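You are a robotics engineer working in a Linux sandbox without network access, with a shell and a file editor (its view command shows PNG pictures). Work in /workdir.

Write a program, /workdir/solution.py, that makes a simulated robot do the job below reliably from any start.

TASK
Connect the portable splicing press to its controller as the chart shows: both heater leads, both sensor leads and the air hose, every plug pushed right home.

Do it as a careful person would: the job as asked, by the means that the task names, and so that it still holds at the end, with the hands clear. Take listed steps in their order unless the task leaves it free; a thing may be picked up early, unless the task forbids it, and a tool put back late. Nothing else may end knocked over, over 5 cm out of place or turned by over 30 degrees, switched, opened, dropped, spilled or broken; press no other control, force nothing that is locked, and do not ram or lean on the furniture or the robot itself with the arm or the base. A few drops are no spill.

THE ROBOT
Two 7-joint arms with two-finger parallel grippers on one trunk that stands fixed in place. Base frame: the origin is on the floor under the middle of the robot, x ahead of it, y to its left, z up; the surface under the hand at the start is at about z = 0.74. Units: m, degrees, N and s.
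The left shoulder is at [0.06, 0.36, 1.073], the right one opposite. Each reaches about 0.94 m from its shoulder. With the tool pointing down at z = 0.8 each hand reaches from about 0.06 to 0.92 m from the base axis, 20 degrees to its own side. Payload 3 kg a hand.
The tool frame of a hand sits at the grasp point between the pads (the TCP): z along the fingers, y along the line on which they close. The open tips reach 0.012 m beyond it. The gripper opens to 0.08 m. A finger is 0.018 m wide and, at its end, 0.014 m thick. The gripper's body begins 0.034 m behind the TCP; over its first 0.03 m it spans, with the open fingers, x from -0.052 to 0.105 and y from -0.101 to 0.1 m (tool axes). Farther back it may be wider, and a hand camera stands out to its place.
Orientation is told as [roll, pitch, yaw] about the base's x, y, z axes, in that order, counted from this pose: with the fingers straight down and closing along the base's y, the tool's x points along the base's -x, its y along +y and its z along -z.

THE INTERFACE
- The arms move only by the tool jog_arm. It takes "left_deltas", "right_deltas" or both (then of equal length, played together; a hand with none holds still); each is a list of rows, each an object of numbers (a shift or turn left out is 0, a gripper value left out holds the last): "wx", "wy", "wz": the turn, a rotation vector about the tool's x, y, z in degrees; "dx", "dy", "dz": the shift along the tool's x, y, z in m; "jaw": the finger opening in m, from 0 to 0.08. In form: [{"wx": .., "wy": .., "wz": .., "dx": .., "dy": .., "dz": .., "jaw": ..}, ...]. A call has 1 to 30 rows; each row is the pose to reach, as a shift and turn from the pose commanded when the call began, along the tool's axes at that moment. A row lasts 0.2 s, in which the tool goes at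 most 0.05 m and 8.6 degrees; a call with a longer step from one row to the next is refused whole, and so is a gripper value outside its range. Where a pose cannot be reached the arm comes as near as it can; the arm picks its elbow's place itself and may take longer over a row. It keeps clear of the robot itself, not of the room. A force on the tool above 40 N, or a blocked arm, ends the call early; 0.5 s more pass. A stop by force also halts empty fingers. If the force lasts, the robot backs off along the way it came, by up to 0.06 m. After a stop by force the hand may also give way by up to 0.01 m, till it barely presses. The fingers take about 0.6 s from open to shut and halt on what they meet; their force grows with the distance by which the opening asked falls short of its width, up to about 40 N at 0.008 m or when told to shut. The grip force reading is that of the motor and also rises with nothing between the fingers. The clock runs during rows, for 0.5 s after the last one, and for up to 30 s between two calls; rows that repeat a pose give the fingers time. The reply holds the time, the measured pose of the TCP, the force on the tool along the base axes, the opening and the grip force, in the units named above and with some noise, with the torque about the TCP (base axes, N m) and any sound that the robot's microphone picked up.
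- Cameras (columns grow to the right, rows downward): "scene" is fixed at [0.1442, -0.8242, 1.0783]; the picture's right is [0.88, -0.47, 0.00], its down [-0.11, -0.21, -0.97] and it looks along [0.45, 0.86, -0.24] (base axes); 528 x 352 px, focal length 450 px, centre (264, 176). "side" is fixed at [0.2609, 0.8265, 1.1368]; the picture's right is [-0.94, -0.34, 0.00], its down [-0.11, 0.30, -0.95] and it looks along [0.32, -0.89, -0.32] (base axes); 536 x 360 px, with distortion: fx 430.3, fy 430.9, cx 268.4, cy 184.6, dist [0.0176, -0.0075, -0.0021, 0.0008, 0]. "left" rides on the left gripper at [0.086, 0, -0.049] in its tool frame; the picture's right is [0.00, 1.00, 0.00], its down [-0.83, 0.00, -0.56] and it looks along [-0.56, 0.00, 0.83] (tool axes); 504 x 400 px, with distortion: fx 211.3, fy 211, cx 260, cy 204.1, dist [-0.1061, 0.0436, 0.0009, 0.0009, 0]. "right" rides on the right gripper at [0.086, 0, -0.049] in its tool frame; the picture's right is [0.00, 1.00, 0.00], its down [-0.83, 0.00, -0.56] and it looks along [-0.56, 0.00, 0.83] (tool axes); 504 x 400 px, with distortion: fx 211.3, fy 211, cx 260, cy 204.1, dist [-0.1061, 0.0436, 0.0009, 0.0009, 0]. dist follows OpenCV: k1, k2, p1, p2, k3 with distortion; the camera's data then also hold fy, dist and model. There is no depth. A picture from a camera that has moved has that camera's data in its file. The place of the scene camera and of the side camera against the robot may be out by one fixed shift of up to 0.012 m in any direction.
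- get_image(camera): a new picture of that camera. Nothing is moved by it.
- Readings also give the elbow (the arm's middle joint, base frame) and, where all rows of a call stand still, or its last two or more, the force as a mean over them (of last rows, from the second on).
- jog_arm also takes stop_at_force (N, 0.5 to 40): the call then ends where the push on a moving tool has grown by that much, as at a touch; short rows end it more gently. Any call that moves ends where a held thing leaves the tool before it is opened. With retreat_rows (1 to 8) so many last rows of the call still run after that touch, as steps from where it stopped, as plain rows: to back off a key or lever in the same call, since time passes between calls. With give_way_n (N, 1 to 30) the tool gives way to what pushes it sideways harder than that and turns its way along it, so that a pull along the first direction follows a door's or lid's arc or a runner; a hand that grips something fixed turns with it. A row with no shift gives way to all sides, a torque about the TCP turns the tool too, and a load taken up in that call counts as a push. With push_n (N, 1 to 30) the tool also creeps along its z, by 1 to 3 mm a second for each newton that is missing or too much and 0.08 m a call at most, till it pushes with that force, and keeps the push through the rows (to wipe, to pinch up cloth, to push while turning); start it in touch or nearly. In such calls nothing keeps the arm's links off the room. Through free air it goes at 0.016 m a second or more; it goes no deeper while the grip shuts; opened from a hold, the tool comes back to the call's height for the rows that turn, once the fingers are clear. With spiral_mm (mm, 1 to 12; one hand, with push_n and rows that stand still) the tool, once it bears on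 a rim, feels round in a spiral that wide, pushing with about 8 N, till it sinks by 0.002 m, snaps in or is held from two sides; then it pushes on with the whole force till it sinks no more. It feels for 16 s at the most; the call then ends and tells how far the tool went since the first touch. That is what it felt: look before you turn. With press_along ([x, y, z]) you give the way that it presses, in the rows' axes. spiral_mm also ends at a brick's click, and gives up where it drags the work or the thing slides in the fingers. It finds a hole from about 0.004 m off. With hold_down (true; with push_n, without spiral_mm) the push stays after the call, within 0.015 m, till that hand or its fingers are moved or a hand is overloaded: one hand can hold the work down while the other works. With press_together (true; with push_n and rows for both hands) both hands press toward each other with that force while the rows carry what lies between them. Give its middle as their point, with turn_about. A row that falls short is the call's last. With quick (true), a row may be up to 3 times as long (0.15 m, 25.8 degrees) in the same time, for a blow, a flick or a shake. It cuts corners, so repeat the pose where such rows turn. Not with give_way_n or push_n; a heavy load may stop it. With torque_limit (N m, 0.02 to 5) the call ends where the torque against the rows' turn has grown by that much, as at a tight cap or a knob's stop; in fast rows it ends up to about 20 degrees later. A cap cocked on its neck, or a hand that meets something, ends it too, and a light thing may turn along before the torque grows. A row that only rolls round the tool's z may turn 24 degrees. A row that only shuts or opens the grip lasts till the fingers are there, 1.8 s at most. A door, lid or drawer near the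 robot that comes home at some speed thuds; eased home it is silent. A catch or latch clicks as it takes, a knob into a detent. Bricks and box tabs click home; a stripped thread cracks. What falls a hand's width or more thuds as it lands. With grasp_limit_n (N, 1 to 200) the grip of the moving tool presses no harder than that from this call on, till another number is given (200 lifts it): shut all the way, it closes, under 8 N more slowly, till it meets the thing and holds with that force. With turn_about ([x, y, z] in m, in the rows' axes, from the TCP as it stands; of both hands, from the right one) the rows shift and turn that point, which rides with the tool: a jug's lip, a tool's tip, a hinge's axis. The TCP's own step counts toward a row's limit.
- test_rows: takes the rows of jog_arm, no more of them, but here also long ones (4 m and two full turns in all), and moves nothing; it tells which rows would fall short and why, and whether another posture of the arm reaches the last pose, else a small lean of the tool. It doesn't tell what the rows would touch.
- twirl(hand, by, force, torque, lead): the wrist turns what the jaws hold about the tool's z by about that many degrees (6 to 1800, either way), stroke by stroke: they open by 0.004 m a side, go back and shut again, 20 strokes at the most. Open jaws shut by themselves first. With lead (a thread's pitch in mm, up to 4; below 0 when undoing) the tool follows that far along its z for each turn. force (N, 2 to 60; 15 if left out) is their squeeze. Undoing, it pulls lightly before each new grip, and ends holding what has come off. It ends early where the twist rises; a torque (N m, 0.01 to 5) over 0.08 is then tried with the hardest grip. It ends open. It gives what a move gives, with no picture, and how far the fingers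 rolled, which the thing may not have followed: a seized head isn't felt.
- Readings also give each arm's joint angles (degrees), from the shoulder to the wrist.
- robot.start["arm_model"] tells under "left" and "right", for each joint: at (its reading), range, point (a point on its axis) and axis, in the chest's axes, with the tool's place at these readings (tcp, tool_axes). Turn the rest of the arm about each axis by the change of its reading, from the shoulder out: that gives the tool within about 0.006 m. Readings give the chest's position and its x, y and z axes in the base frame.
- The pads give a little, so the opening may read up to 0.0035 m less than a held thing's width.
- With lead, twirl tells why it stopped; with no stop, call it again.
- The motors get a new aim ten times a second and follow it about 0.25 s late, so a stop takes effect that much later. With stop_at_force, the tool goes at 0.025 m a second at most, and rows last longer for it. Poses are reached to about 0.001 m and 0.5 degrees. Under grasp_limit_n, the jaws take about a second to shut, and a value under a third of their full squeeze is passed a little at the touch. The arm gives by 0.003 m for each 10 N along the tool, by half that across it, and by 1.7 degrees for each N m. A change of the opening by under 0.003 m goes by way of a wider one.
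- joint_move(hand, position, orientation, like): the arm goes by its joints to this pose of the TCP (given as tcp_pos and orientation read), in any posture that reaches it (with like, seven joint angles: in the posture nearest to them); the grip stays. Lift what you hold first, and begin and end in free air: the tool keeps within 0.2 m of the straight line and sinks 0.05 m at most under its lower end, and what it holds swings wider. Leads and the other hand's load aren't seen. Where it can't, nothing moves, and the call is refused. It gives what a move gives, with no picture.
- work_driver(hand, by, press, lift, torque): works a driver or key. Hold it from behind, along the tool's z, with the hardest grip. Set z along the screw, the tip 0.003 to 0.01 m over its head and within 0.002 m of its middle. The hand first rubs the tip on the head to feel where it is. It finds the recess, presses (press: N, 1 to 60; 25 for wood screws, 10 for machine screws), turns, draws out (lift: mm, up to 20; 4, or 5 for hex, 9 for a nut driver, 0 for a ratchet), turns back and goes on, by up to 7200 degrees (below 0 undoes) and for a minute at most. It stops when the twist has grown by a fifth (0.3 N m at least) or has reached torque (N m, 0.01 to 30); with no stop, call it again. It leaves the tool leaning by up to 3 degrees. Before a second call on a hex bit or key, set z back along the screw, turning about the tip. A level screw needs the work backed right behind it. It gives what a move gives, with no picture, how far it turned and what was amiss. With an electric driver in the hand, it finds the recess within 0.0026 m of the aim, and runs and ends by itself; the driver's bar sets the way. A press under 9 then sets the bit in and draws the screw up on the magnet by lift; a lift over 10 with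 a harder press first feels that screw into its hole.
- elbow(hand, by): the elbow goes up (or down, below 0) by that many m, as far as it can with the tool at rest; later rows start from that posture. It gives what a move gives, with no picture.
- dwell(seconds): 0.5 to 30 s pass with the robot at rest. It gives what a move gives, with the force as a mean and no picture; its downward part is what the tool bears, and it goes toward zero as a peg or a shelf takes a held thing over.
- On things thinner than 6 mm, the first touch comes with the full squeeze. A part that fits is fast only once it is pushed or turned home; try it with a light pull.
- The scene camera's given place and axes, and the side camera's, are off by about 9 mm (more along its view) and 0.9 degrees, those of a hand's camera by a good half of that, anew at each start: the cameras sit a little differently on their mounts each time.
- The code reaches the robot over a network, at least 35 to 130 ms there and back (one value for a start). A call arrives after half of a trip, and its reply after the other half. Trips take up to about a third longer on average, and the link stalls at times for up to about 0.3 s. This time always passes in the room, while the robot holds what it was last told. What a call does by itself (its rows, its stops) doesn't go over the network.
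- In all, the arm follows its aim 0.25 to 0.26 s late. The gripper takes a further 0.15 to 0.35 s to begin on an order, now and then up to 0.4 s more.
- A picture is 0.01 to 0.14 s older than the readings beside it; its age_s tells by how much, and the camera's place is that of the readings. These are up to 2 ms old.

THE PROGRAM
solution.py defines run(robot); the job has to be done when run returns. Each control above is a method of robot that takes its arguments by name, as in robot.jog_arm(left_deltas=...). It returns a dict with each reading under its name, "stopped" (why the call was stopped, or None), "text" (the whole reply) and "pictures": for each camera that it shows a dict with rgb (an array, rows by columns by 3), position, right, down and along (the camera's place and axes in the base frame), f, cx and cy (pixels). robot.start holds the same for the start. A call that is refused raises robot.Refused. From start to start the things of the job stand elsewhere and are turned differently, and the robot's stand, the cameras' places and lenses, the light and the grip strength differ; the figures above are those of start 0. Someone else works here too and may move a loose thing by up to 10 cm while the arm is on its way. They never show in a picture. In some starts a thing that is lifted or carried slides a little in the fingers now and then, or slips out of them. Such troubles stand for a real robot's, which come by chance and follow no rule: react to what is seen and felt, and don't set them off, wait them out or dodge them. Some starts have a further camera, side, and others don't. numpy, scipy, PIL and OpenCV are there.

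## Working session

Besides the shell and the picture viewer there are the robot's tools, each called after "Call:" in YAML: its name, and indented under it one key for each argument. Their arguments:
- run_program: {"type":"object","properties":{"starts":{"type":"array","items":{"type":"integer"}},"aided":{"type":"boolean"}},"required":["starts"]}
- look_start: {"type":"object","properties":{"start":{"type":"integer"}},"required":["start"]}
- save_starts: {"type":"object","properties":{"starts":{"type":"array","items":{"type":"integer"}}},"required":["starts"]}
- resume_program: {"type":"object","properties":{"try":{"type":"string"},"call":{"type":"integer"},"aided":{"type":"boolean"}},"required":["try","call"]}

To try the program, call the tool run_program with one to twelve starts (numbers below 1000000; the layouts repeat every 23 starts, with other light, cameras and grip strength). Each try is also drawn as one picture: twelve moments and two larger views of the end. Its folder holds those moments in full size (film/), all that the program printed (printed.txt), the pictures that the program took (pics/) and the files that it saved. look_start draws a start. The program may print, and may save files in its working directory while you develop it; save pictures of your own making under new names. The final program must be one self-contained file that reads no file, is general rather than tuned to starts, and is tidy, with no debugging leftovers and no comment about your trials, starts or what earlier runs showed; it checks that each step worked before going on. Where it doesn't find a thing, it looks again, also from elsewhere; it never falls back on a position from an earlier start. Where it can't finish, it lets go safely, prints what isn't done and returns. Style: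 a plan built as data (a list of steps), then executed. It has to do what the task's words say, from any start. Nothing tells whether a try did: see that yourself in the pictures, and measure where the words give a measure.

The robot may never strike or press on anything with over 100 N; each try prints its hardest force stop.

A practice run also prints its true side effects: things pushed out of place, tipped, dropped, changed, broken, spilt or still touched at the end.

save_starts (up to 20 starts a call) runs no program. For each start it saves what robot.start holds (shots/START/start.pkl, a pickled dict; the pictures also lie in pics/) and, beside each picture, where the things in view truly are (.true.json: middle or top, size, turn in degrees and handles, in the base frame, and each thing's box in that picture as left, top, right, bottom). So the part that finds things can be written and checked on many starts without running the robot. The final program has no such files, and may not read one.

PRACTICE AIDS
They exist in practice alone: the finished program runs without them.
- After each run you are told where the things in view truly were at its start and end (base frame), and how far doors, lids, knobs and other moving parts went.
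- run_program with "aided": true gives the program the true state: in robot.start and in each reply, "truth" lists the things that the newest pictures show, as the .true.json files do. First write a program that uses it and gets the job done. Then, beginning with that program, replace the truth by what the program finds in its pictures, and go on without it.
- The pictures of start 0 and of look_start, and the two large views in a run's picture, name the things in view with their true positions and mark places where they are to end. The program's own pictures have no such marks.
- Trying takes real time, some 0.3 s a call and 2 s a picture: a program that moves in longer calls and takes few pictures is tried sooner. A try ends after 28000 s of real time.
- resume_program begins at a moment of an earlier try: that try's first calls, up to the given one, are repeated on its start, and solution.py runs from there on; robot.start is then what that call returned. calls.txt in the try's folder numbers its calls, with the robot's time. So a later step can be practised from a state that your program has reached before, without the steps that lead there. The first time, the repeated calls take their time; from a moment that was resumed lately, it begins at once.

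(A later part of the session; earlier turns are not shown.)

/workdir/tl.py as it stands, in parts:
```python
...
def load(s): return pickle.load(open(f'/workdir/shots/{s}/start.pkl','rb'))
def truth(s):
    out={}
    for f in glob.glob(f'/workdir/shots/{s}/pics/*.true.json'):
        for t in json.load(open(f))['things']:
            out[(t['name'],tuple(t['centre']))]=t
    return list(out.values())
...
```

View /workdir/v/a.png

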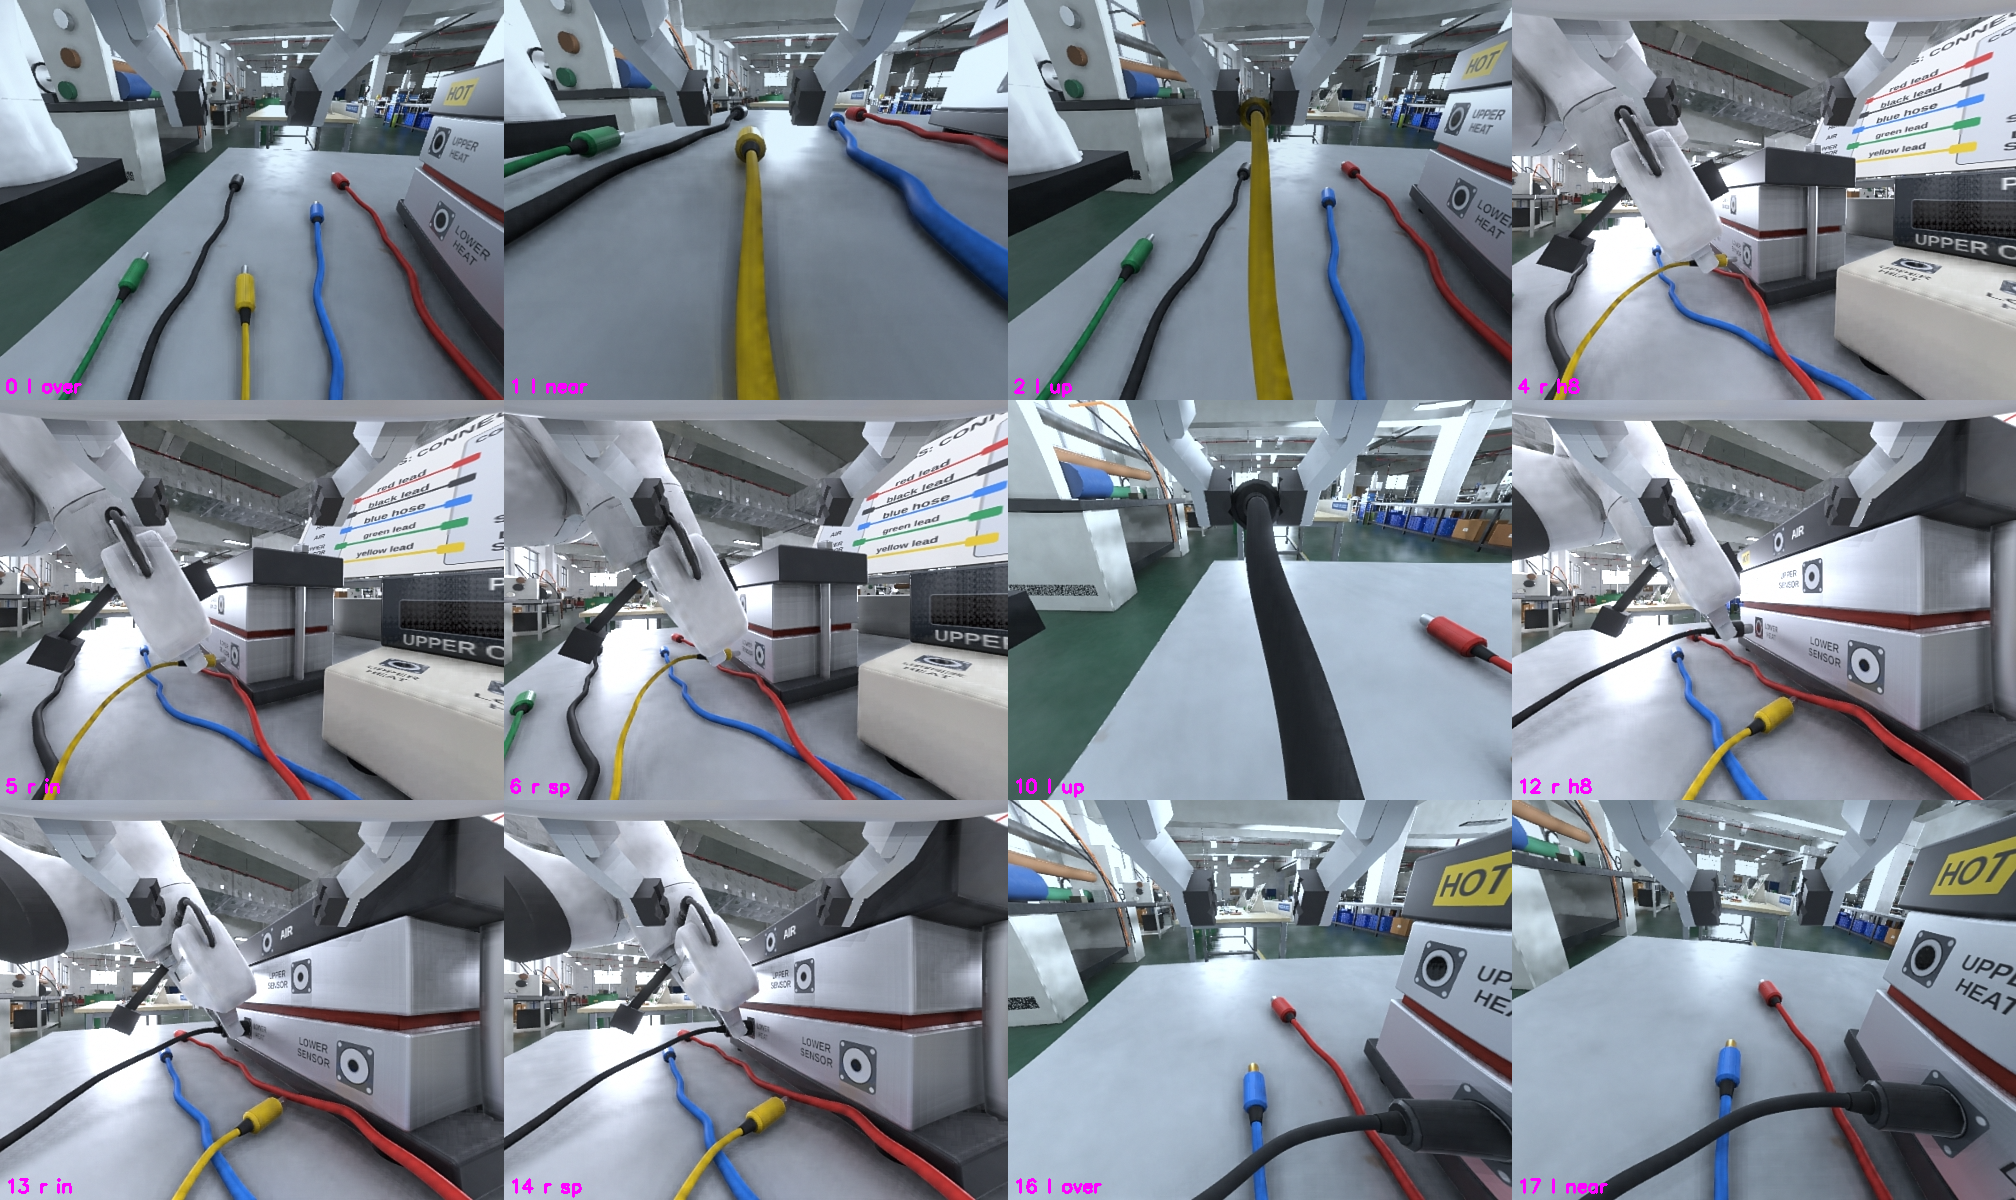

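```bash
cd /workdir; cat > src/p0_head.py <<'E'
"""Connect the splicing press to its controller: five leads, ten plugs."""
from dataclasses import dataclass, field, replace

import cv2
import numpy as np
from scipy.optimize import least_squares
from scipy.spatial.transform import Rotation

UP = np.array([0.0, 0.0, 1.0])
BENCH_Z = 0.74


# ---------------------------------------------------------------- the equipment

@dataclass(frozen=True)
class Lead:
    """A lead and the plug at either end of it; lengths in m."""
    socket: str
    radius: float
    barrel: float
    pin_radius: float
    cord_radius: float


PIN, BOOT, CORD = 0.013, 0.010, 0.54

CHART = {
    "red": Lead("upper heat", 0.010, 0.034, 0.0065, 0.0035),
    "black": Lead("lower heat", 0.010, 0.034, 0.0065, 0.0035),
    "blue": Lead("air", 0.008, 0.028, 0.0045, 0.0035),
    "green": Lead("upper sensor", 0.007, 0.028, 0.0032, 0.0022),
    "yellow": Lead("lower sensor", 0.007, 0.028, 0.0032, 0.0022),
}

# A machine's frame: x away from the robot, y to the left, z up, origin on the bench under AIR.
SOCKETS = {
    "press": {"upper heat": (0, 0.105, 0.100), "lower heat": (0, 0.055, 0.045), "air": (0, 0, 0.140),
              "upper sensor": (0, -0.055, 0.100), "lower sensor": (0, -0.105, 0.045)},
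    "controller": {"upper heat": (0, 0.104, 0.0612), "lower heat": (0, 0.052, 0.0612), "air": (0, 0, 0.0612),
                   "upper sensor": (0, -0.052, 0.0612), "lower sensor": (0, -0.104, 0.0612)},
}
INWARD = {"press": (1.0, 0, 0), "controller": (0, 0, -1.0)}
BLOCKS = {
    "press": [((0.0005, -0.150, 0), (0.121, 0.150, 0.157))],
    "controller": [((-0.048, -0.140, 0), (0.092, 0.140, 0.061)), ((0.053, -0.140, 0), (0.092, 0.140, 0.132))],
}
HAND_FOR = {"press": "left", "controller": "right"}


# ---------------------------------------------------------------- geometry

def unit(v):
    v = np.asarray(v, float)
    return v / np.linalg.norm(v, axis=-1, keepdims=True)


def turn(degrees):
    """Rotation matrix of a rotation vector."""
    return Rotation.from_rotvec(np.asarray(degrees, float), degrees=True).as_matrix()


def turn_of(matrix):
    return Rotation.from_matrix(matrix).as_rotvec(degrees=True)


def axes(z, x):
    """Frame with this z axis and its x axis as near to x as can be."""
    z = unit(z)
    x = unit(np.asarray(x, float) - np.dot(x, z) * z)
    return np.column_stack([x, np.cross(z, x), z])


def heading(degrees):
    return np.array([np.cos(np.radians(degrees)), np.sin(np.radians(degrees)), 0.0])


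def bearing(v):
    return float(np.degrees(np.arctan2(v[1], v[0])))


def distance(a, b):
    return float(np.linalg.norm(np.asarray(a) - b))


def corners(low, high):
    return np.array([(x, y, z) for x in (low[0], high[0]) for y in (low[1], high[1]) for z in (low[2], high[2])])


@dataclass
class Machine:
    name: str
    origin: np.ndarray
    yaw: float

    @property
    def frame(self):
        ahead = heading(self.yaw)
        return np.column_stack([ahead, np.cross(UP, ahead), UP])

    @property
    def inward(self):
        return self.frame @ INWARD[self.name]

    def world(self, local):
        return np.asarray(local, float) @ self.frame.T + self.origin

    def local(self, points):
        return (np.asarray(points) - self.origin) @ self.frame

    def socket(self, colour):
        return self.world(SOCKETS[self.name][CHART[colour].socket])

    def face_axes(self):
        left = self.frame[:, 1]
        return left, np.cross(self.inward, left)

    def gap(self, points):
        """Distance of each point from the housing, below zero inside it."""
        local, gaps = self.local(points), []
        for low, high in BLOCKS[self.name]:
            out = np.maximum(np.array(low) - local, local - high)
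            gaps.append(np.linalg.norm(np.maximum(out, 0), axis=-1) + np.minimum(out.max(axis=-1), 0))
        return np.min(gaps, axis=0)

E
cat > src/p1_cam.py <<'E'

# ---------------------------------------------------------------- cameras

class View:
    """A hand camera's picture; mount is the correction of its given place (m) and axes (degrees)."""

    def __init__(self, picture, hand, mount):
        self.picture, self.hand, self.rgb = picture, hand, picture["rgb"]
        given = axes(picture["along"], picture["right"])
        self.eye = np.array(picture["position"], float) + given @ mount[:3]
        self.frame = given @ turn(mount[3:])
        self.focal = np.array([picture["f"], picture.get("fy", picture["f"])], float)
        self.centre = np.array([picture["cx"], picture["cy"]], float)
        self.dist = np.array(picture.get("dist", np.zeros(5)), float)

    def remounted(self, mount):
        return View(self.picture, self.hand, mount)

    def project(self, points):
        """Pixels of points in the base frame; far outside the picture for those behind the lens."""
        c = (np.asarray(points, float) - self.eye) @ self.frame
        depth = np.maximum(c[..., 2], 1e-3)
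        x, y = np.clip(c[..., 0] / depth, -4, 4), np.clip(c[..., 1] / depth, -4, 4)
        k1, k2, p1, p2, k3 = self.dist
        r = x * x + y * y
        bounded = np.minimum(r, 3.0)
        gain = 1 + bounded * (k1 + bounded * (k2 + bounded * k3))
        bent = np.stack([x * gain + 2 * p1 * x * y + p2 * (r + 2 * x * x),
                         y * gain + p1 * (r + 2 * y * y) + 2 * p2 * x * y], axis=-1)
        return bent * self.focal + self.centre

    def rays(self, pixels):
        matrix = np.array([[self.focal[0], 0, self.centre[0]], [0, self.focal[1], self.centre[1]], [0, 0, 1]])
        flat = cv2.undistortPointsIter(np.asarray(pixels, float).reshape(-1, 1, 2), matrix, self.dist, None, None,
                                       (cv2.TERM_CRITERIA_COUNT, 30, 0)).reshape(-1, 2)
        return unit(np.c_[flat, np.ones(len(flat))] @ self.frame.T)

    def at_height(self, pixels, z):
        rays = self.rays(pixels)
        return self.eye + rays * ((z - self.eye[2]) / np.minimum(rays[:, 2], -1e-3))[:, None]

    def sample(self, image, pixels, blend=cv2.INTER_LINEAR):
        pixels = pixels.astype(np.float32)
        return cv2.remap(image, pixels[..., 0], pixels[..., 1], blend)

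    def shows(self, pixels, border=3):
        height, width = self.rgb.shape[:2]
        return ((pixels >= border) & (pixels < [width - border, height - border])).all(axis=-1)


def plane_grid(middle, across, down, columns, rows, pitch):
    a, b = np.meshgrid((np.arange(columns) - (columns - 1) / 2) * pitch, (np.arange(rows) - (rows - 1) / 2) * pitch)
    return middle + a[..., None] * across + b[..., None] * down


# ---------------------------------------------------------------- finding the machines

def socket_template(lead, pitch, blur):
    """A socket face: dark hole, bright ring, grey flange with four bright screws."""
    half, fine = int(0.0125 / pitch), 4
    line = (np.arange((2 * half + 1) * fine) - ((2 * half + 1) * fine - 1) / 2) * pitch / fine
    x, y = np.meshgrid(line, line)
    r = np.hypot(x, y)
    face = np.where(r < lead.pin_radius + 0.0002, 0.15, np.where(r < 0.0097, 1.0, 0.42))
    face[np.hypot(abs(x) - 0.0103, abs(y) - 0.0103) < 0.0012] = 0.9
    face = cv2.GaussianBlur(face.astype(np.float32), (0, 0), blur / pitch * fine)
    return cv2.resize(face, (2 * half + 1,) * 2, interpolation=cv2.INTER_AREA)


def match_socket(view, machine, colour, reach):
    """Pixel and match score of one socket, searched within reach of where it should be."""
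    pitch, middle = 0.0006, machine.socket(colour)
    if not view.shows(view.project(middle), 8):
        return None, 0.0
    blur = 0.7 * distance(middle, view.eye) / view.focal[0]
    template = socket_template(CHART[colour], pitch, blur)
    size = len(template) + 2 * int(reach / pitch)
    across, down = machine.face_axes()
    grid = plane_grid(middle, across, down, size, size, pitch)
    patch = view.sample(view.rgb, view.project(grid), cv2.INTER_CUBIC).astype(np.float32).mean(axis=2)
    scores = cv2.matchTemplate(patch, template, cv2.TM_CCOEFF_NORMED)
    j, i = np.unravel_index(scores.argmax(), scores.shape)
    if min(i, j) == 0 or max(i, j) == len(scores) - 1:
        return None, 0.0

    def summit(before, top, after):
        return 0.5 * (before - after) / min(before - 2 * top + after, -1e-9) - (len(scores) - 1) / 2

    shift = (i + summit(*scores[j, i - 1:i + 2])) * across + (j + summit(*scores[j - 1:j + 2, i])) * down
    return view.project(middle + pitch * shift), float(scores[j, i])


def match_sockets(view, machine, reach):
    """The sockets that show clearly, as {colour: pixel}."""
    found = {colour: match_socket(view, machine, colour, reach) for colour in CHART}
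    return {colour: pixel for colour, (pixel, score) in found.items() if score > 0.75}


def socket_candidates(view, name, bench):
    """Pixels of everything that looks like a socket of this machine, with match scores."""
    pitch, grey, found = 0.0013, view.rgb.astype(np.float32).mean(axis=2), []
    if name == "press":
        planes = [(np.array([x, view.eye[1], bench + 0.09]), np.cross(UP, heading(yaw)), UP, 700, 260)
                  for x in np.arange(0.56, 0.9, 0.07) for yaw in (-14, 0, 14) if x > view.eye[0] + 0.06]
    else:
        planes = [(np.array([0.75, view.eye[1], bench + 0.061]), heading(90), heading(0), 700, 400)]
    for middle, across, down, columns, rows in planes:
        pixels = view.project(plane_grid(middle, across, down, columns, rows, pitch))
        flat = view.sample(grey, pixels)
        flat += np.random.default_rng(0).normal(0, 2, flat.shape).astype(np.float32)
        scores = np.max([cv2.matchTemplate(flat, socket_template(CHART[colour], pitch, 0.0012), cv2.TM_CCOEFF_NORMED)
                         for colour in ("red", "green")], axis=0)
        half = (rows - len(scores)) // 2
        for j, i in np.argwhere((scores > 0.5) & (scores == cv2.dilate(scores, np.ones((9, 9))))):
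            found.append((float(scores[j, i]), pixels[j + half, i + half]))
    kept = []
    for score, pixel in sorted(found, key=lambda f: -f[0]):
        if len(kept) < 30 and all(distance(pixel, other) > 4 for _, other in kept):
            kept.append((score, pixel))
    return np.array([k[0] for k in kept]), np.array([k[1] for k in kept])


def place_machine(view, guess, pixels, free_height):
    """The machine's place that best explains these socket pixels, and the worst miss in pixels."""
    def moved(x):
        return Machine(guess.name, guess.origin + np.r_[x[:2], x[3] * free_height] / 1000, guess.yaw + x[2])

    def misses(x):
        return np.concatenate([view.project(moved(x).socket(c)) - p for c, p in pixels.items()] + [x * 0.003])

    fit = least_squares(misses, np.zeros(4), diff_step=None)
    return moved(fit.x), float(abs(fit.fun[:-4]).max())


def find_machine(view, name, bench, needed=5):
    """Search a whole picture for the machine's pattern of sockets."""
    scores, pixels = socket_candidates(view, name, bench)
    if len(scores) < needed:
        return None
    layout = np.array(list(SOCKETS[name].values()), float)
    spots = [view.at_height(pixels, bench + z) for z in layout[:, 2]]
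    guesses = []
    for i, j in ((0, 4), (0, 3), (1, 4), (1, 3), (0, 2), (2, 4), (0, 1), (1, 2), (2, 3), (3, 4)):
        span = spots[i][:, None] - spots[j][None]
        length = layout[i, 1] - layout[j, 1]
        fits = (abs(np.linalg.norm(span[..., :2], axis=2) - length) < 0.008 + 0.07 * length) & (span[..., 1] > 0.7 * length)
        for a, b in np.argwhere(fits):
            yaw = bearing(span[a, b]) - 90
            origin = (spots[i][a] + spots[j][b]) / 2 - turn(UP * yaw) @ (layout[i] + layout[j]) / 2
            guess = Machine(name, origin, yaw)
            apart = np.linalg.norm(view.project(guess.world(layout))[:, None] - pixels, axis=2)
            guesses.append(((scores * np.exp(-(apart / 5) ** 2)).max(axis=1).sum(), guess))
    best, best_score = None, 0.0
    for _, machine in sorted(guesses, key=lambda g: -g[0])[:8]:
        for reach in (0.012, 0.004):
            seen = match_sockets(view, machine, reach)
            if len(seen) < 2:
                break
            machine, miss = place_machine(view, machine, seen, True)
        if len(seen) >= needed and miss < 1.5 and abs(machine.origin[2] - bench) < 0.04:
            score = sum(match_socket(view, machine, colour, 0.003)[1] for colour in seen)
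            if score > best_score:
                best, best_score = machine, score
    return best


def calibrate(sightings, machines):
    """Fit both camera mounts, the bench height and the machines' places to all socket sightings."""
    hands, names = ("left", "right"), list(machines)

    def unpack(x):
        mounts = {hand: x[6 * k:6 * k + 6] * [1e-3, 1e-3, 1e-3, 0.1, 0.1, 0.1] for k, hand in enumerate(hands)}
        placed = {}
        for k, name in enumerate(names):
            dx, dy, yaw = x[13 + 3 * k:16 + 3 * k]
            origin = np.r_[machines[name].origin[:2] + [dx / 1000, dy / 1000], BENCH_Z + x[12] / 1000]
            placed[name] = Machine(name, origin, machines[name].yaw + yaw)
        return mounts, placed

    def misses(x):
        mounts, placed = unpack(x)
        rows = [x[:13] * 0.015, x[13:] * 1e-4]
        for view, name, pixels in sightings:
            seen = view.remounted(mounts[view.hand]).project([placed[name].socket(c) for c in pixels])
            rows.append((seen - list(pixels.values())).ravel())
        return np.concatenate(rows)

    fit = least_squares(misses, np.zeros(13 + 3 * len(names)), loss="soft_l1", f_scale=0.4)
    return *unpack(fit.x), float(np.median(abs(fit.fun[len(fit.x):])))

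E
cat > t_mach.py <<'E'
import time
exec(open('src/p0_head.py').read()+open('src/p1_cam.py').read())
import tl
for s in range(23):
    d=tl.load(s); T={t['name'][:7]:t for t in tl.truth(s) if 'press' in t['name']}
    out=[]; M={}
    for name,h,k,off in(('press','left','portabl',0.0605),('controller','right','press c',0.022)):
        t=time.process_time(); m=find_machine(View(d['pictures'][h],h,np.zeros(6)),name,0.74); t=time.process_time()-t
        if m is None: out.append('%s none'%name); continue
        M[name]=m
        e='' if k not in T else str(((m.world([off,0,0])-T[k]['centre'])[:2]*1e3).round())+' %.0f'%(m.yaw-90-T[k]['yaw'])
        out.append('%s %s %.1f %s %.1fs'%(name[0],m.origin.round(3),m.yaw,e,t))
    if len(M)==2: out.append('corner in ctrl frame %s'%M['controller'].local(M['press'].world([0,-.15,0]))[:2].round(3))
    print(s,*out)
E
python3 t_mach.py
```

```text
0 p [0.674 0.154 0.743] -9.7 [-7. -3.] 0 0.6s c [ 0.725 -0.194  0.735] 1.1  0.4s corner in ctrl frame [-0.073  0.202]
1 p [0.65  0.114 0.732] -10.7 [ 3. -6.] -1 0.7s c [ 0.7   -0.207  0.747] -5.9 [-9.  1.] -1 0.4s corner in ctrl frame [-0.095  0.165]
2 p [0.646 0.278 0.748] 1.4  0.7s c [ 0.671 -0.064  0.736] 0.4 [-4. -4.] 0 0.4s corner in ctrl frame [-0.02   0.192]
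3 p [0.733 0.181 0.738] -2.6 [5. 6.] -1 0.7s c [ 0.728 -0.145  0.745] 5.1  0.4s corner in ctrl frame [0.014 0.176]
4 p [0.769 0.244 0.74 ] -7.7 [-4. -8.] -1 0.6s controller none
5 press none c [ 0.749 -0.076  0.747] -14.3  0.4s
6 p [0.744 0.138 0.745] 1.3 [ 0. -2.] 0 0.6s c [ 0.791 -0.202  0.735] 4.4  0.4s corner in ctrl frame [-0.029  0.192]
7 p [0.799 0.15  0.739] 14.2 [ 5. -7.] 0 0.6s controller none
8 p [0.699 0.144 0.741] -1.0 [-5.  6.] 0 0.7s c [ 0.727 -0.205  0.741] -4.6  0.5s corner in ctrl frame [-0.047  0.196]
9 p [0.764 0.1   0.734] -1.3 [ 5. -3.] -0 0.7s c [ 0.854 -0.224  0.729] -8.3  0.6s corner in ctrl frame [-0.118  0.159]
10 press none c [ 0.778 -0.059  0.742] -5.8  0.4s
11 p [0.743 0.148 0.744] 3.4 [-5. -1.] 0 0.6s c [ 0.809 -0.203  0.733] 10.6  0.4s corner in ctrl frame [-0.019  0.208]
12 p [0.623 0.162 0.744] 5.5 [-2. -0.] 1 0.7s c [ 0.711 -0.169  0.744] 4.8  0.4s corner in ctrl frame [-0.058  0.188]
13 p [0.773 0.2   0.739] 2.9 [3. 5.] -0 0.6s c [ 0.809 -0.16   0.738] -2.6  0.6s corner in ctrl frame [-0.039  0.208]
14 p [0.648 0.275 0.739] 3.3  0.9s c [ 0.662 -0.045  0.739] 0.6 [-9. -7.] 1 0.4s corner in ctrl frame [-0.004  0.17 ]
15 p [0.698 0.22  0.735] 2.6 [1. 2.] 1 0.7s c [ 0.719 -0.136  0.752] -4.6  0.4s corner in ctrl frame [-0.031  0.204]
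16 p [0.758 0.186 0.743] 11.8 [-1.  2.] -0 0.7s c [ 0.794 -0.125  0.755] -10.0  0.5s corner in ctrl frame [-0.033  0.161]
17 p [0.749 0.189 0.739] 12.6 [-1. -1.] -0 0.7s c [ 0.788 -0.127  0.751] 1.3  0.4s corner in ctrl frame [-0.002  0.17 ]
18 p [0.676 0.131 0.74 ] -2.2 [-2.  1.] -0 0.8s c [ 0.684 -0.222  0.735] -6.6  0.4s corner in ctrl frame [-0.037  0.2  ]
19 p [0.722 0.134 0.741] 1.1 [-12.   2.] 0 0.7s c [ 0.775 -0.186  0.741] -11.2  0.4s corner in ctrl frame [-0.082  0.157]
20 p [0.725 0.198 0.733] -3.7  0.7s c [ 0.719 -0.16   0.74 ] -1.8 [-1. -3.] 1 0.4s corner in ctrl frame [-0.01   0.208]
21 p [0.713 0.273 0.74 ] -12.1  0.7s c [ 0.718 -0.073  0.741] 1.9 [-3.  3.] -1 0.4s corner in ctrl frame [-0.03  0.2 ]
22 p [0.777 0.15  0.748] -0.8 [ 3. -2.] 0 0.5s c [ 0.845 -0.178  0.734] 4.8  0.4s corner in ctrl frame [-0.054  0.183]
```

```bash
cd /workdir; ls; ls src runs; cat src/p0_head.py; cat src/p1_cam.py
```

```text
ba0.py
cal0.pkl
ikt.py
pics
rs.sh
runs
sh.py
shots
solution.py
src
start0
t_mach.py
tl.py
v
runs:
003_start0
004_start10
005_start0
006_start0
007_start0

src:
base.py
e1.py
e2.py
e3.py
e4.py
e5.py
p0_head.py
p1_cam.py
"""Connect the splicing press to its controller: five leads, ten plugs."""
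from dataclasses import dataclass, field, replace

import cv2
import numpy as np
from scipy.optimize import least_squares
from scipy.spatial.transform import Rotation

UP = np.array([0.0, 0.0, 1.0])
BENCH_Z = 0.74


# ---------------------------------------------------------------- the equipment

@dataclass(frozen=True)
class Lead:
    """A lead and the plug at either end of it; lengths in m."""
    socket: str
    radius: float
    barrel: float
    pin_radius: float
    cord_radius: float


PIN, BOOT, CORD = 0.013, 0.010, 0.54

CHART = {
    "red": Lead("upper heat", 0.010, 0.034, 0.0065, 0.0035),
    "black": Lead("lower heat", 0.010, 0.034, 0.0065, 0.0035),
    "blue": Lead("air", 0.008, 0.028, 0.0045, 0.0035),
    "green": Lead("upper sensor", 0.007, 0.028, 0.0032, 0.0022),
    "yellow": Lead("lower sensor", 0.007, 0.028, 0.0032, 0.0022),
}

# A machine's frame: x away from the robot, y to the left, z up, origin on the bench under AIR.
SOCKETS = {
    "press": {"upper heat": (0, 0.105, 0.100), "lower heat": (0, 0.055, 0.045), "air": (0, 0, 0.140),
              "upper sensor": (0, -0.055, 0.100), "lower sensor": (0, -0.105, 0.045)},
    "controller": {"upper heat": (0, 0.104, 0.0612), "lower heat": (0, 0.052, 0.0612), "air": (0, 0, 0.0612),
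                   "upper sensor": (0, -0.052, 0.0612), "lower sensor": (0, -0.104, 0.0612)},
}
INWARD = {"press": (1.0, 0, 0), "controller": (0, 0, -1.0)}
BLOCKS = {
    "press": [((0.0005, -0.150, 0), (0.121, 0.150, 0.157))],
    "controller": [((-0.048, -0.140, 0), (0.092, 0.140, 0.061)), ((0.053, -0.140, 0), (0.092, 0.140, 0.132))],
}
HAND_FOR = {"press": "left", "controller": "right"}


# ---------------------------------------------------------------- geometry

def unit(v):
    v = np.asarray(v, float)
    return v / np.linalg.norm(v, axis=-1, keepdims=True)


def turn(degrees):
    """Rotation matrix of a rotation vector."""
    return Rotation.from_rotvec(np.asarray(degrees, float), degrees=True).as_matrix()


def turn_of(matrix):
    return Rotation.from_matrix(matrix).as_rotvec(degrees=True)


def axes(z, x):
    """Frame with this z axis and its x axis as near to x as can be."""
    z = unit(z)
    x = unit(np.asarray(x, float) - np.dot(x, z) * z)
    return np.column_stack([x, np.cross(z, x), z])


def heading(degrees):
    return np.array([np.cos(np.radians(degrees)), np.sin(np.radians(degrees)), 0.0])


def bearing(v):
    return float(np.degrees(np.arctan2(v[1], v[0])))


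def distance(a, b):
    return float(np.linalg.norm(np.asarray(a) - b))


def corners(low, high):
    return np.array([(x, y, z) for x in (low[0], high[0]) for y in (low[1], high[1]) for z in (low[2], high[2])])


@dataclass
class Machine:
    name: str
    origin: np.ndarray
    yaw: float

    @property
    def frame(self):
        ahead = heading(self.yaw)
        return np.column_stack([ahead, np.cross(UP, ahead), UP])

    @property
    def inward(self):
        return self.frame @ INWARD[self.name]

    def world(self, local):
        return np.asarray(local, float) @ self.frame.T + self.origin

    def local(self, points):
        return (np.asarray(points) - self.origin) @ self.frame

    def socket(self, colour):
        return self.world(SOCKETS[self.name][CHART[colour].socket])

    def face_axes(self):
        left = self.frame[:, 1]
        return left, np.cross(self.inward, left)

    def gap(self, points):
        """Distance of each point from the housing, below zero inside it."""
        local, gaps = self.local(points), []
        for low, high in BLOCKS[self.name]:
            out = np.maximum(np.array(low) - local, local - high)
            gaps.append(np.linalg.norm(np.maximum(out, 0), axis=-1) + np.minimum(out.max(axis=-1), 0))
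        return np.min(gaps, axis=0)


# ---------------------------------------------------------------- cameras

class View:
    """A hand camera's picture; mount is the correction of its given place (m) and axes (degrees)."""

    def __init__(self, picture, hand, mount):
        self.picture, self.hand, self.rgb = picture, hand, picture["rgb"]
        given = axes(picture["along"], picture["right"])
        self.eye = np.array(picture["position"], float) + given @ mount[:3]
        self.frame = given @ turn(mount[3:])
        self.focal = np.array([picture["f"], picture.get("fy", picture["f"])], float)
        self.centre = np.array([picture["cx"], picture["cy"]], float)
        self.dist = np.array(picture.get("dist", np.zeros(5)), float)

    def remounted(self, mount):
        return View(self.picture, self.hand, mount)

    def project(self, points):
        """Pixels of points in the base frame; far outside the picture for those behind the lens."""
        c = (np.asarray(points, float) - self.eye) @ self.frame
        depth = np.maximum(c[..., 2], 1e-3)
        x, y = np.clip(c[..., 0] / depth, -4, 4), np.clip(c[..., 1] / depth, -4, 4)
        k1, k2, p1, p2, k3 = self.dist
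        r = x * x + y * y
        bounded = np.minimum(r, 3.0)
        gain = 1 + bounded * (k1 + bounded * (k2 + bounded * k3))
        bent = np.stack([x * gain + 2 * p1 * x * y + p2 * (r + 2 * x * x),
                         y * gain + p1 * (r + 2 * y * y) + 2 * p2 * x * y], axis=-1)
        return bent * self.focal + self.centre

    def rays(self, pixels):
        matrix = np.array([[self.focal[0], 0, self.centre[0]], [0, self.focal[1], self.centre[1]], [0, 0, 1]])
        flat = cv2.undistortPointsIter(np.asarray(pixels, float).reshape(-1, 1, 2), matrix, self.dist, None, None,
                                       (cv2.TERM_CRITERIA_COUNT, 30, 0)).reshape(-1, 2)
        return unit(np.c_[flat, np.ones(len(flat))] @ self.frame.T)

    def at_height(self, pixels, z):
        rays = self.rays(pixels)
        return self.eye + rays * ((z - self.eye[2]) / np.minimum(rays[:, 2], -1e-3))[:, None]

    def sample(self, image, pixels, blend=cv2.INTER_LINEAR):
        pixels = pixels.astype(np.float32)
        return cv2.remap(image, pixels[..., 0], pixels[..., 1], blend)

    def shows(self, pixels, border=3):
        height, width = self.rgb.shape[:2]
        return ((pixels >= border) & (pixels < [width - border, height - border])).all(axis=-1)


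def plane_grid(middle, across, down, columns, rows, pitch):
    a, b = np.meshgrid((np.arange(columns) - (columns - 1) / 2) * pitch, (np.arange(rows) - (rows - 1) / 2) * pitch)
    return middle + a[..., None] * across + b[..., None] * down


# ---------------------------------------------------------------- finding the machines

def socket_template(lead, pitch, blur):
    """A socket face: dark hole, bright ring, grey flange with four bright screws."""
    half, fine = int(0.0125 / pitch), 4
    line = (np.arange((2 * half + 1) * fine) - ((2 * half + 1) * fine - 1) / 2) * pitch / fine
    x, y = np.meshgrid(line, line)
    r = np.hypot(x, y)
    face = np.where(r < lead.pin_radius + 0.0002, 0.15, np.where(r < 0.0097, 1.0, 0.42))
    face[np.hypot(abs(x) - 0.0103, abs(y) - 0.0103) < 0.0012] = 0.9
    face = cv2.GaussianBlur(face.astype(np.float32), (0, 0), blur / pitch * fine)
    return cv2.resize(face, (2 * half + 1,) * 2, interpolation=cv2.INTER_AREA)


def match_socket(view, machine, colour, reach):
    """Pixel and match score of one socket, searched within reach of where it should be."""
    pitch, middle = 0.0006, machine.socket(colour)
    if not view.shows(view.project(middle), 8):
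        return None, 0.0
    blur = 0.7 * distance(middle, view.eye) / view.focal[0]
    template = socket_template(CHART[colour], pitch, blur)
    size = len(template) + 2 * int(reach / pitch)
    across, down = machine.face_axes()
    grid = plane_grid(middle, across, down, size, size, pitch)
    patch = view.sample(view.rgb, view.project(grid), cv2.INTER_CUBIC).astype(np.float32).mean(axis=2)
    scores = cv2.matchTemplate(patch, template, cv2.TM_CCOEFF_NORMED)
    j, i = np.unravel_index(scores.argmax(), scores.shape)
    if min(i, j) == 0 or max(i, j) == len(scores) - 1:
        return None, 0.0

    def summit(before, top, after):
        return 0.5 * (before - after) / min(before - 2 * top + after, -1e-9) - (len(scores) - 1) / 2

    shift = (i + summit(*scores[j, i - 1:i + 2])) * across + (j + summit(*scores[j - 1:j + 2, i])) * down
    return view.project(middle + pitch * shift), float(scores[j, i])


def match_sockets(view, machine, reach):
    """The sockets that show clearly, as {colour: pixel}."""
    found = {colour: match_socket(view, machine, colour, reach) for colour in CHART}
    return {colour: pixel for colour, (pixel, score) in found.items() if score > 0.75}


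def socket_candidates(view, name, bench):
    """Pixels of everything that looks like a socket of this machine, with match scores."""
    pitch, grey, found = 0.0013, view.rgb.astype(np.float32).mean(axis=2), []
    if name == "press":
        planes = [(np.array([x, view.eye[1], bench + 0.09]), np.cross(UP, heading(yaw)), UP, 700, 260)
                  for x in np.arange(0.56, 0.9, 0.07) for yaw in (-14, 0, 14) if x > view.eye[0] + 0.06]
    else:
        planes = [(np.array([0.75, view.eye[1], bench + 0.061]), heading(90), heading(0), 700, 400)]
    for middle, across, down, columns, rows in planes:
        pixels = view.project(plane_grid(middle, across, down, columns, rows, pitch))
        flat = view.sample(grey, pixels)
        flat += np.random.default_rng(0).normal(0, 2, flat.shape).astype(np.float32)
        scores = np.max([cv2.matchTemplate(flat, socket_template(CHART[colour], pitch, 0.0012), cv2.TM_CCOEFF_NORMED)
                         for colour in ("red", "green")], axis=0)
        half = (rows - len(scores)) // 2
        for j, i in np.argwhere((scores > 0.5) & (scores == cv2.dilate(scores, np.ones((9, 9))))):
            found.append((float(scores[j, i]), pixels[j + half, i + half]))
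    kept = []
    for score, pixel in sorted(found, key=lambda f: -f[0]):
        if len(kept) < 30 and all(distance(pixel, other) > 4 for _, other in kept):
            kept.append((score, pixel))
    return np.array([k[0] for k in kept]), np.array([k[1] for k in kept])


def place_machine(view, guess, pixels, free_height):
    """The machine's place that best explains these socket pixels, and the worst miss in pixels."""
    def moved(x):
        return Machine(guess.name, guess.origin + np.r_[x[:2], x[3] * free_height] / 1000, guess.yaw + x[2])

    def misses(x):
        return np.concatenate([view.project(moved(x).socket(c)) - p for c, p in pixels.items()] + [x * 0.003])

    fit = least_squares(misses, np.zeros(4), diff_step=None)
    return moved(fit.x), float(abs(fit.fun[:-4]).max())


def find_machine(view, name, bench, needed=5):
    """Search a whole picture for the machine's pattern of sockets."""
    scores, pixels = socket_candidates(view, name, bench)
    if len(scores) < needed:
        return None
    layout = np.array(list(SOCKETS[name].values()), float)
    spots = [view.at_height(pixels, bench + z) for z in layout[:, 2]]
    guesses = []
    for i, j in ((0, 4), (0, 3), (1, 4), (1, 3), (0, 2), (2, 4), (0, 1), (1, 2), (2, 3), (3, 4)):
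        span = spots[i][:, None] - spots[j][None]
        length = layout[i, 1] - layout[j, 1]
        fits = (abs(np.linalg.norm(span[..., :2], axis=2) - length) < 0.008 + 0.07 * length) & (span[..., 1] > 0.7 * length)
        for a, b in np.argwhere(fits):
            yaw = bearing(span[a, b]) - 90
            origin = (spots[i][a] + spots[j][b]) / 2 - turn(UP * yaw) @ (layout[i] + layout[j]) / 2
            guess = Machine(name, origin, yaw)
            apart = np.linalg.norm(view.project(guess.world(layout))[:, None] - pixels, axis=2)
            guesses.append(((scores * np.exp(-(apart / 5) ** 2)).max(axis=1).sum(), guess))
    best, best_score = None, 0.0
    for _, machine in sorted(guesses, key=lambda g: -g[0])[:8]:
        for reach in (0.012, 0.004):
            seen = match_sockets(view, machine, reach)
            if len(seen) < 2:
                break
            machine, miss = place_machine(view, machine, seen, True)
        if len(seen) >= needed and miss < 1.5 and abs(machine.origin[2] - bench) < 0.04:
            score = sum(match_socket(view, machine, colour, 0.003)[1] for colour in seen)
            if score > best_score:
                best, best_score = machine, score
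    return best


def calibrate(sightings, machines):
    """Fit both camera mounts, the bench height and the machines' places to all socket sightings."""
    hands, names = ("left", "right"), list(machines)

    def unpack(x):
        mounts = {hand: x[6 * k:6 * k + 6] * [1e-3, 1e-3, 1e-3, 0.1, 0.1, 0.1] for k, hand in enumerate(hands)}
        placed = {}
        for k, name in enumerate(names):
            dx, dy, yaw = x[13 + 3 * k:16 + 3 * k]
            origin = np.r_[machines[name].origin[:2] + [dx / 1000, dy / 1000], BENCH_Z + x[12] / 1000]
            placed[name] = Machine(name, origin, machines[name].yaw + yaw)
        return mounts, placed

    def misses(x):
        mounts, placed = unpack(x)
        rows = [x[:13] * 0.015, x[13:] * 1e-4]
        for view, name, pixels in sightings:
            seen = view.remounted(mounts[view.hand]).project([placed[name].socket(c) for c in pixels])
            rows.append((seen - list(pixels.values())).ravel())
        return np.concatenate(rows)

    fit = least_squares(misses, np.zeros(13 + 3 * len(names)), loss="soft_l1", f_scale=0.4)
    return *unpack(fit.x), float(np.median(abs(fit.fun[len(fit.x):])))
```

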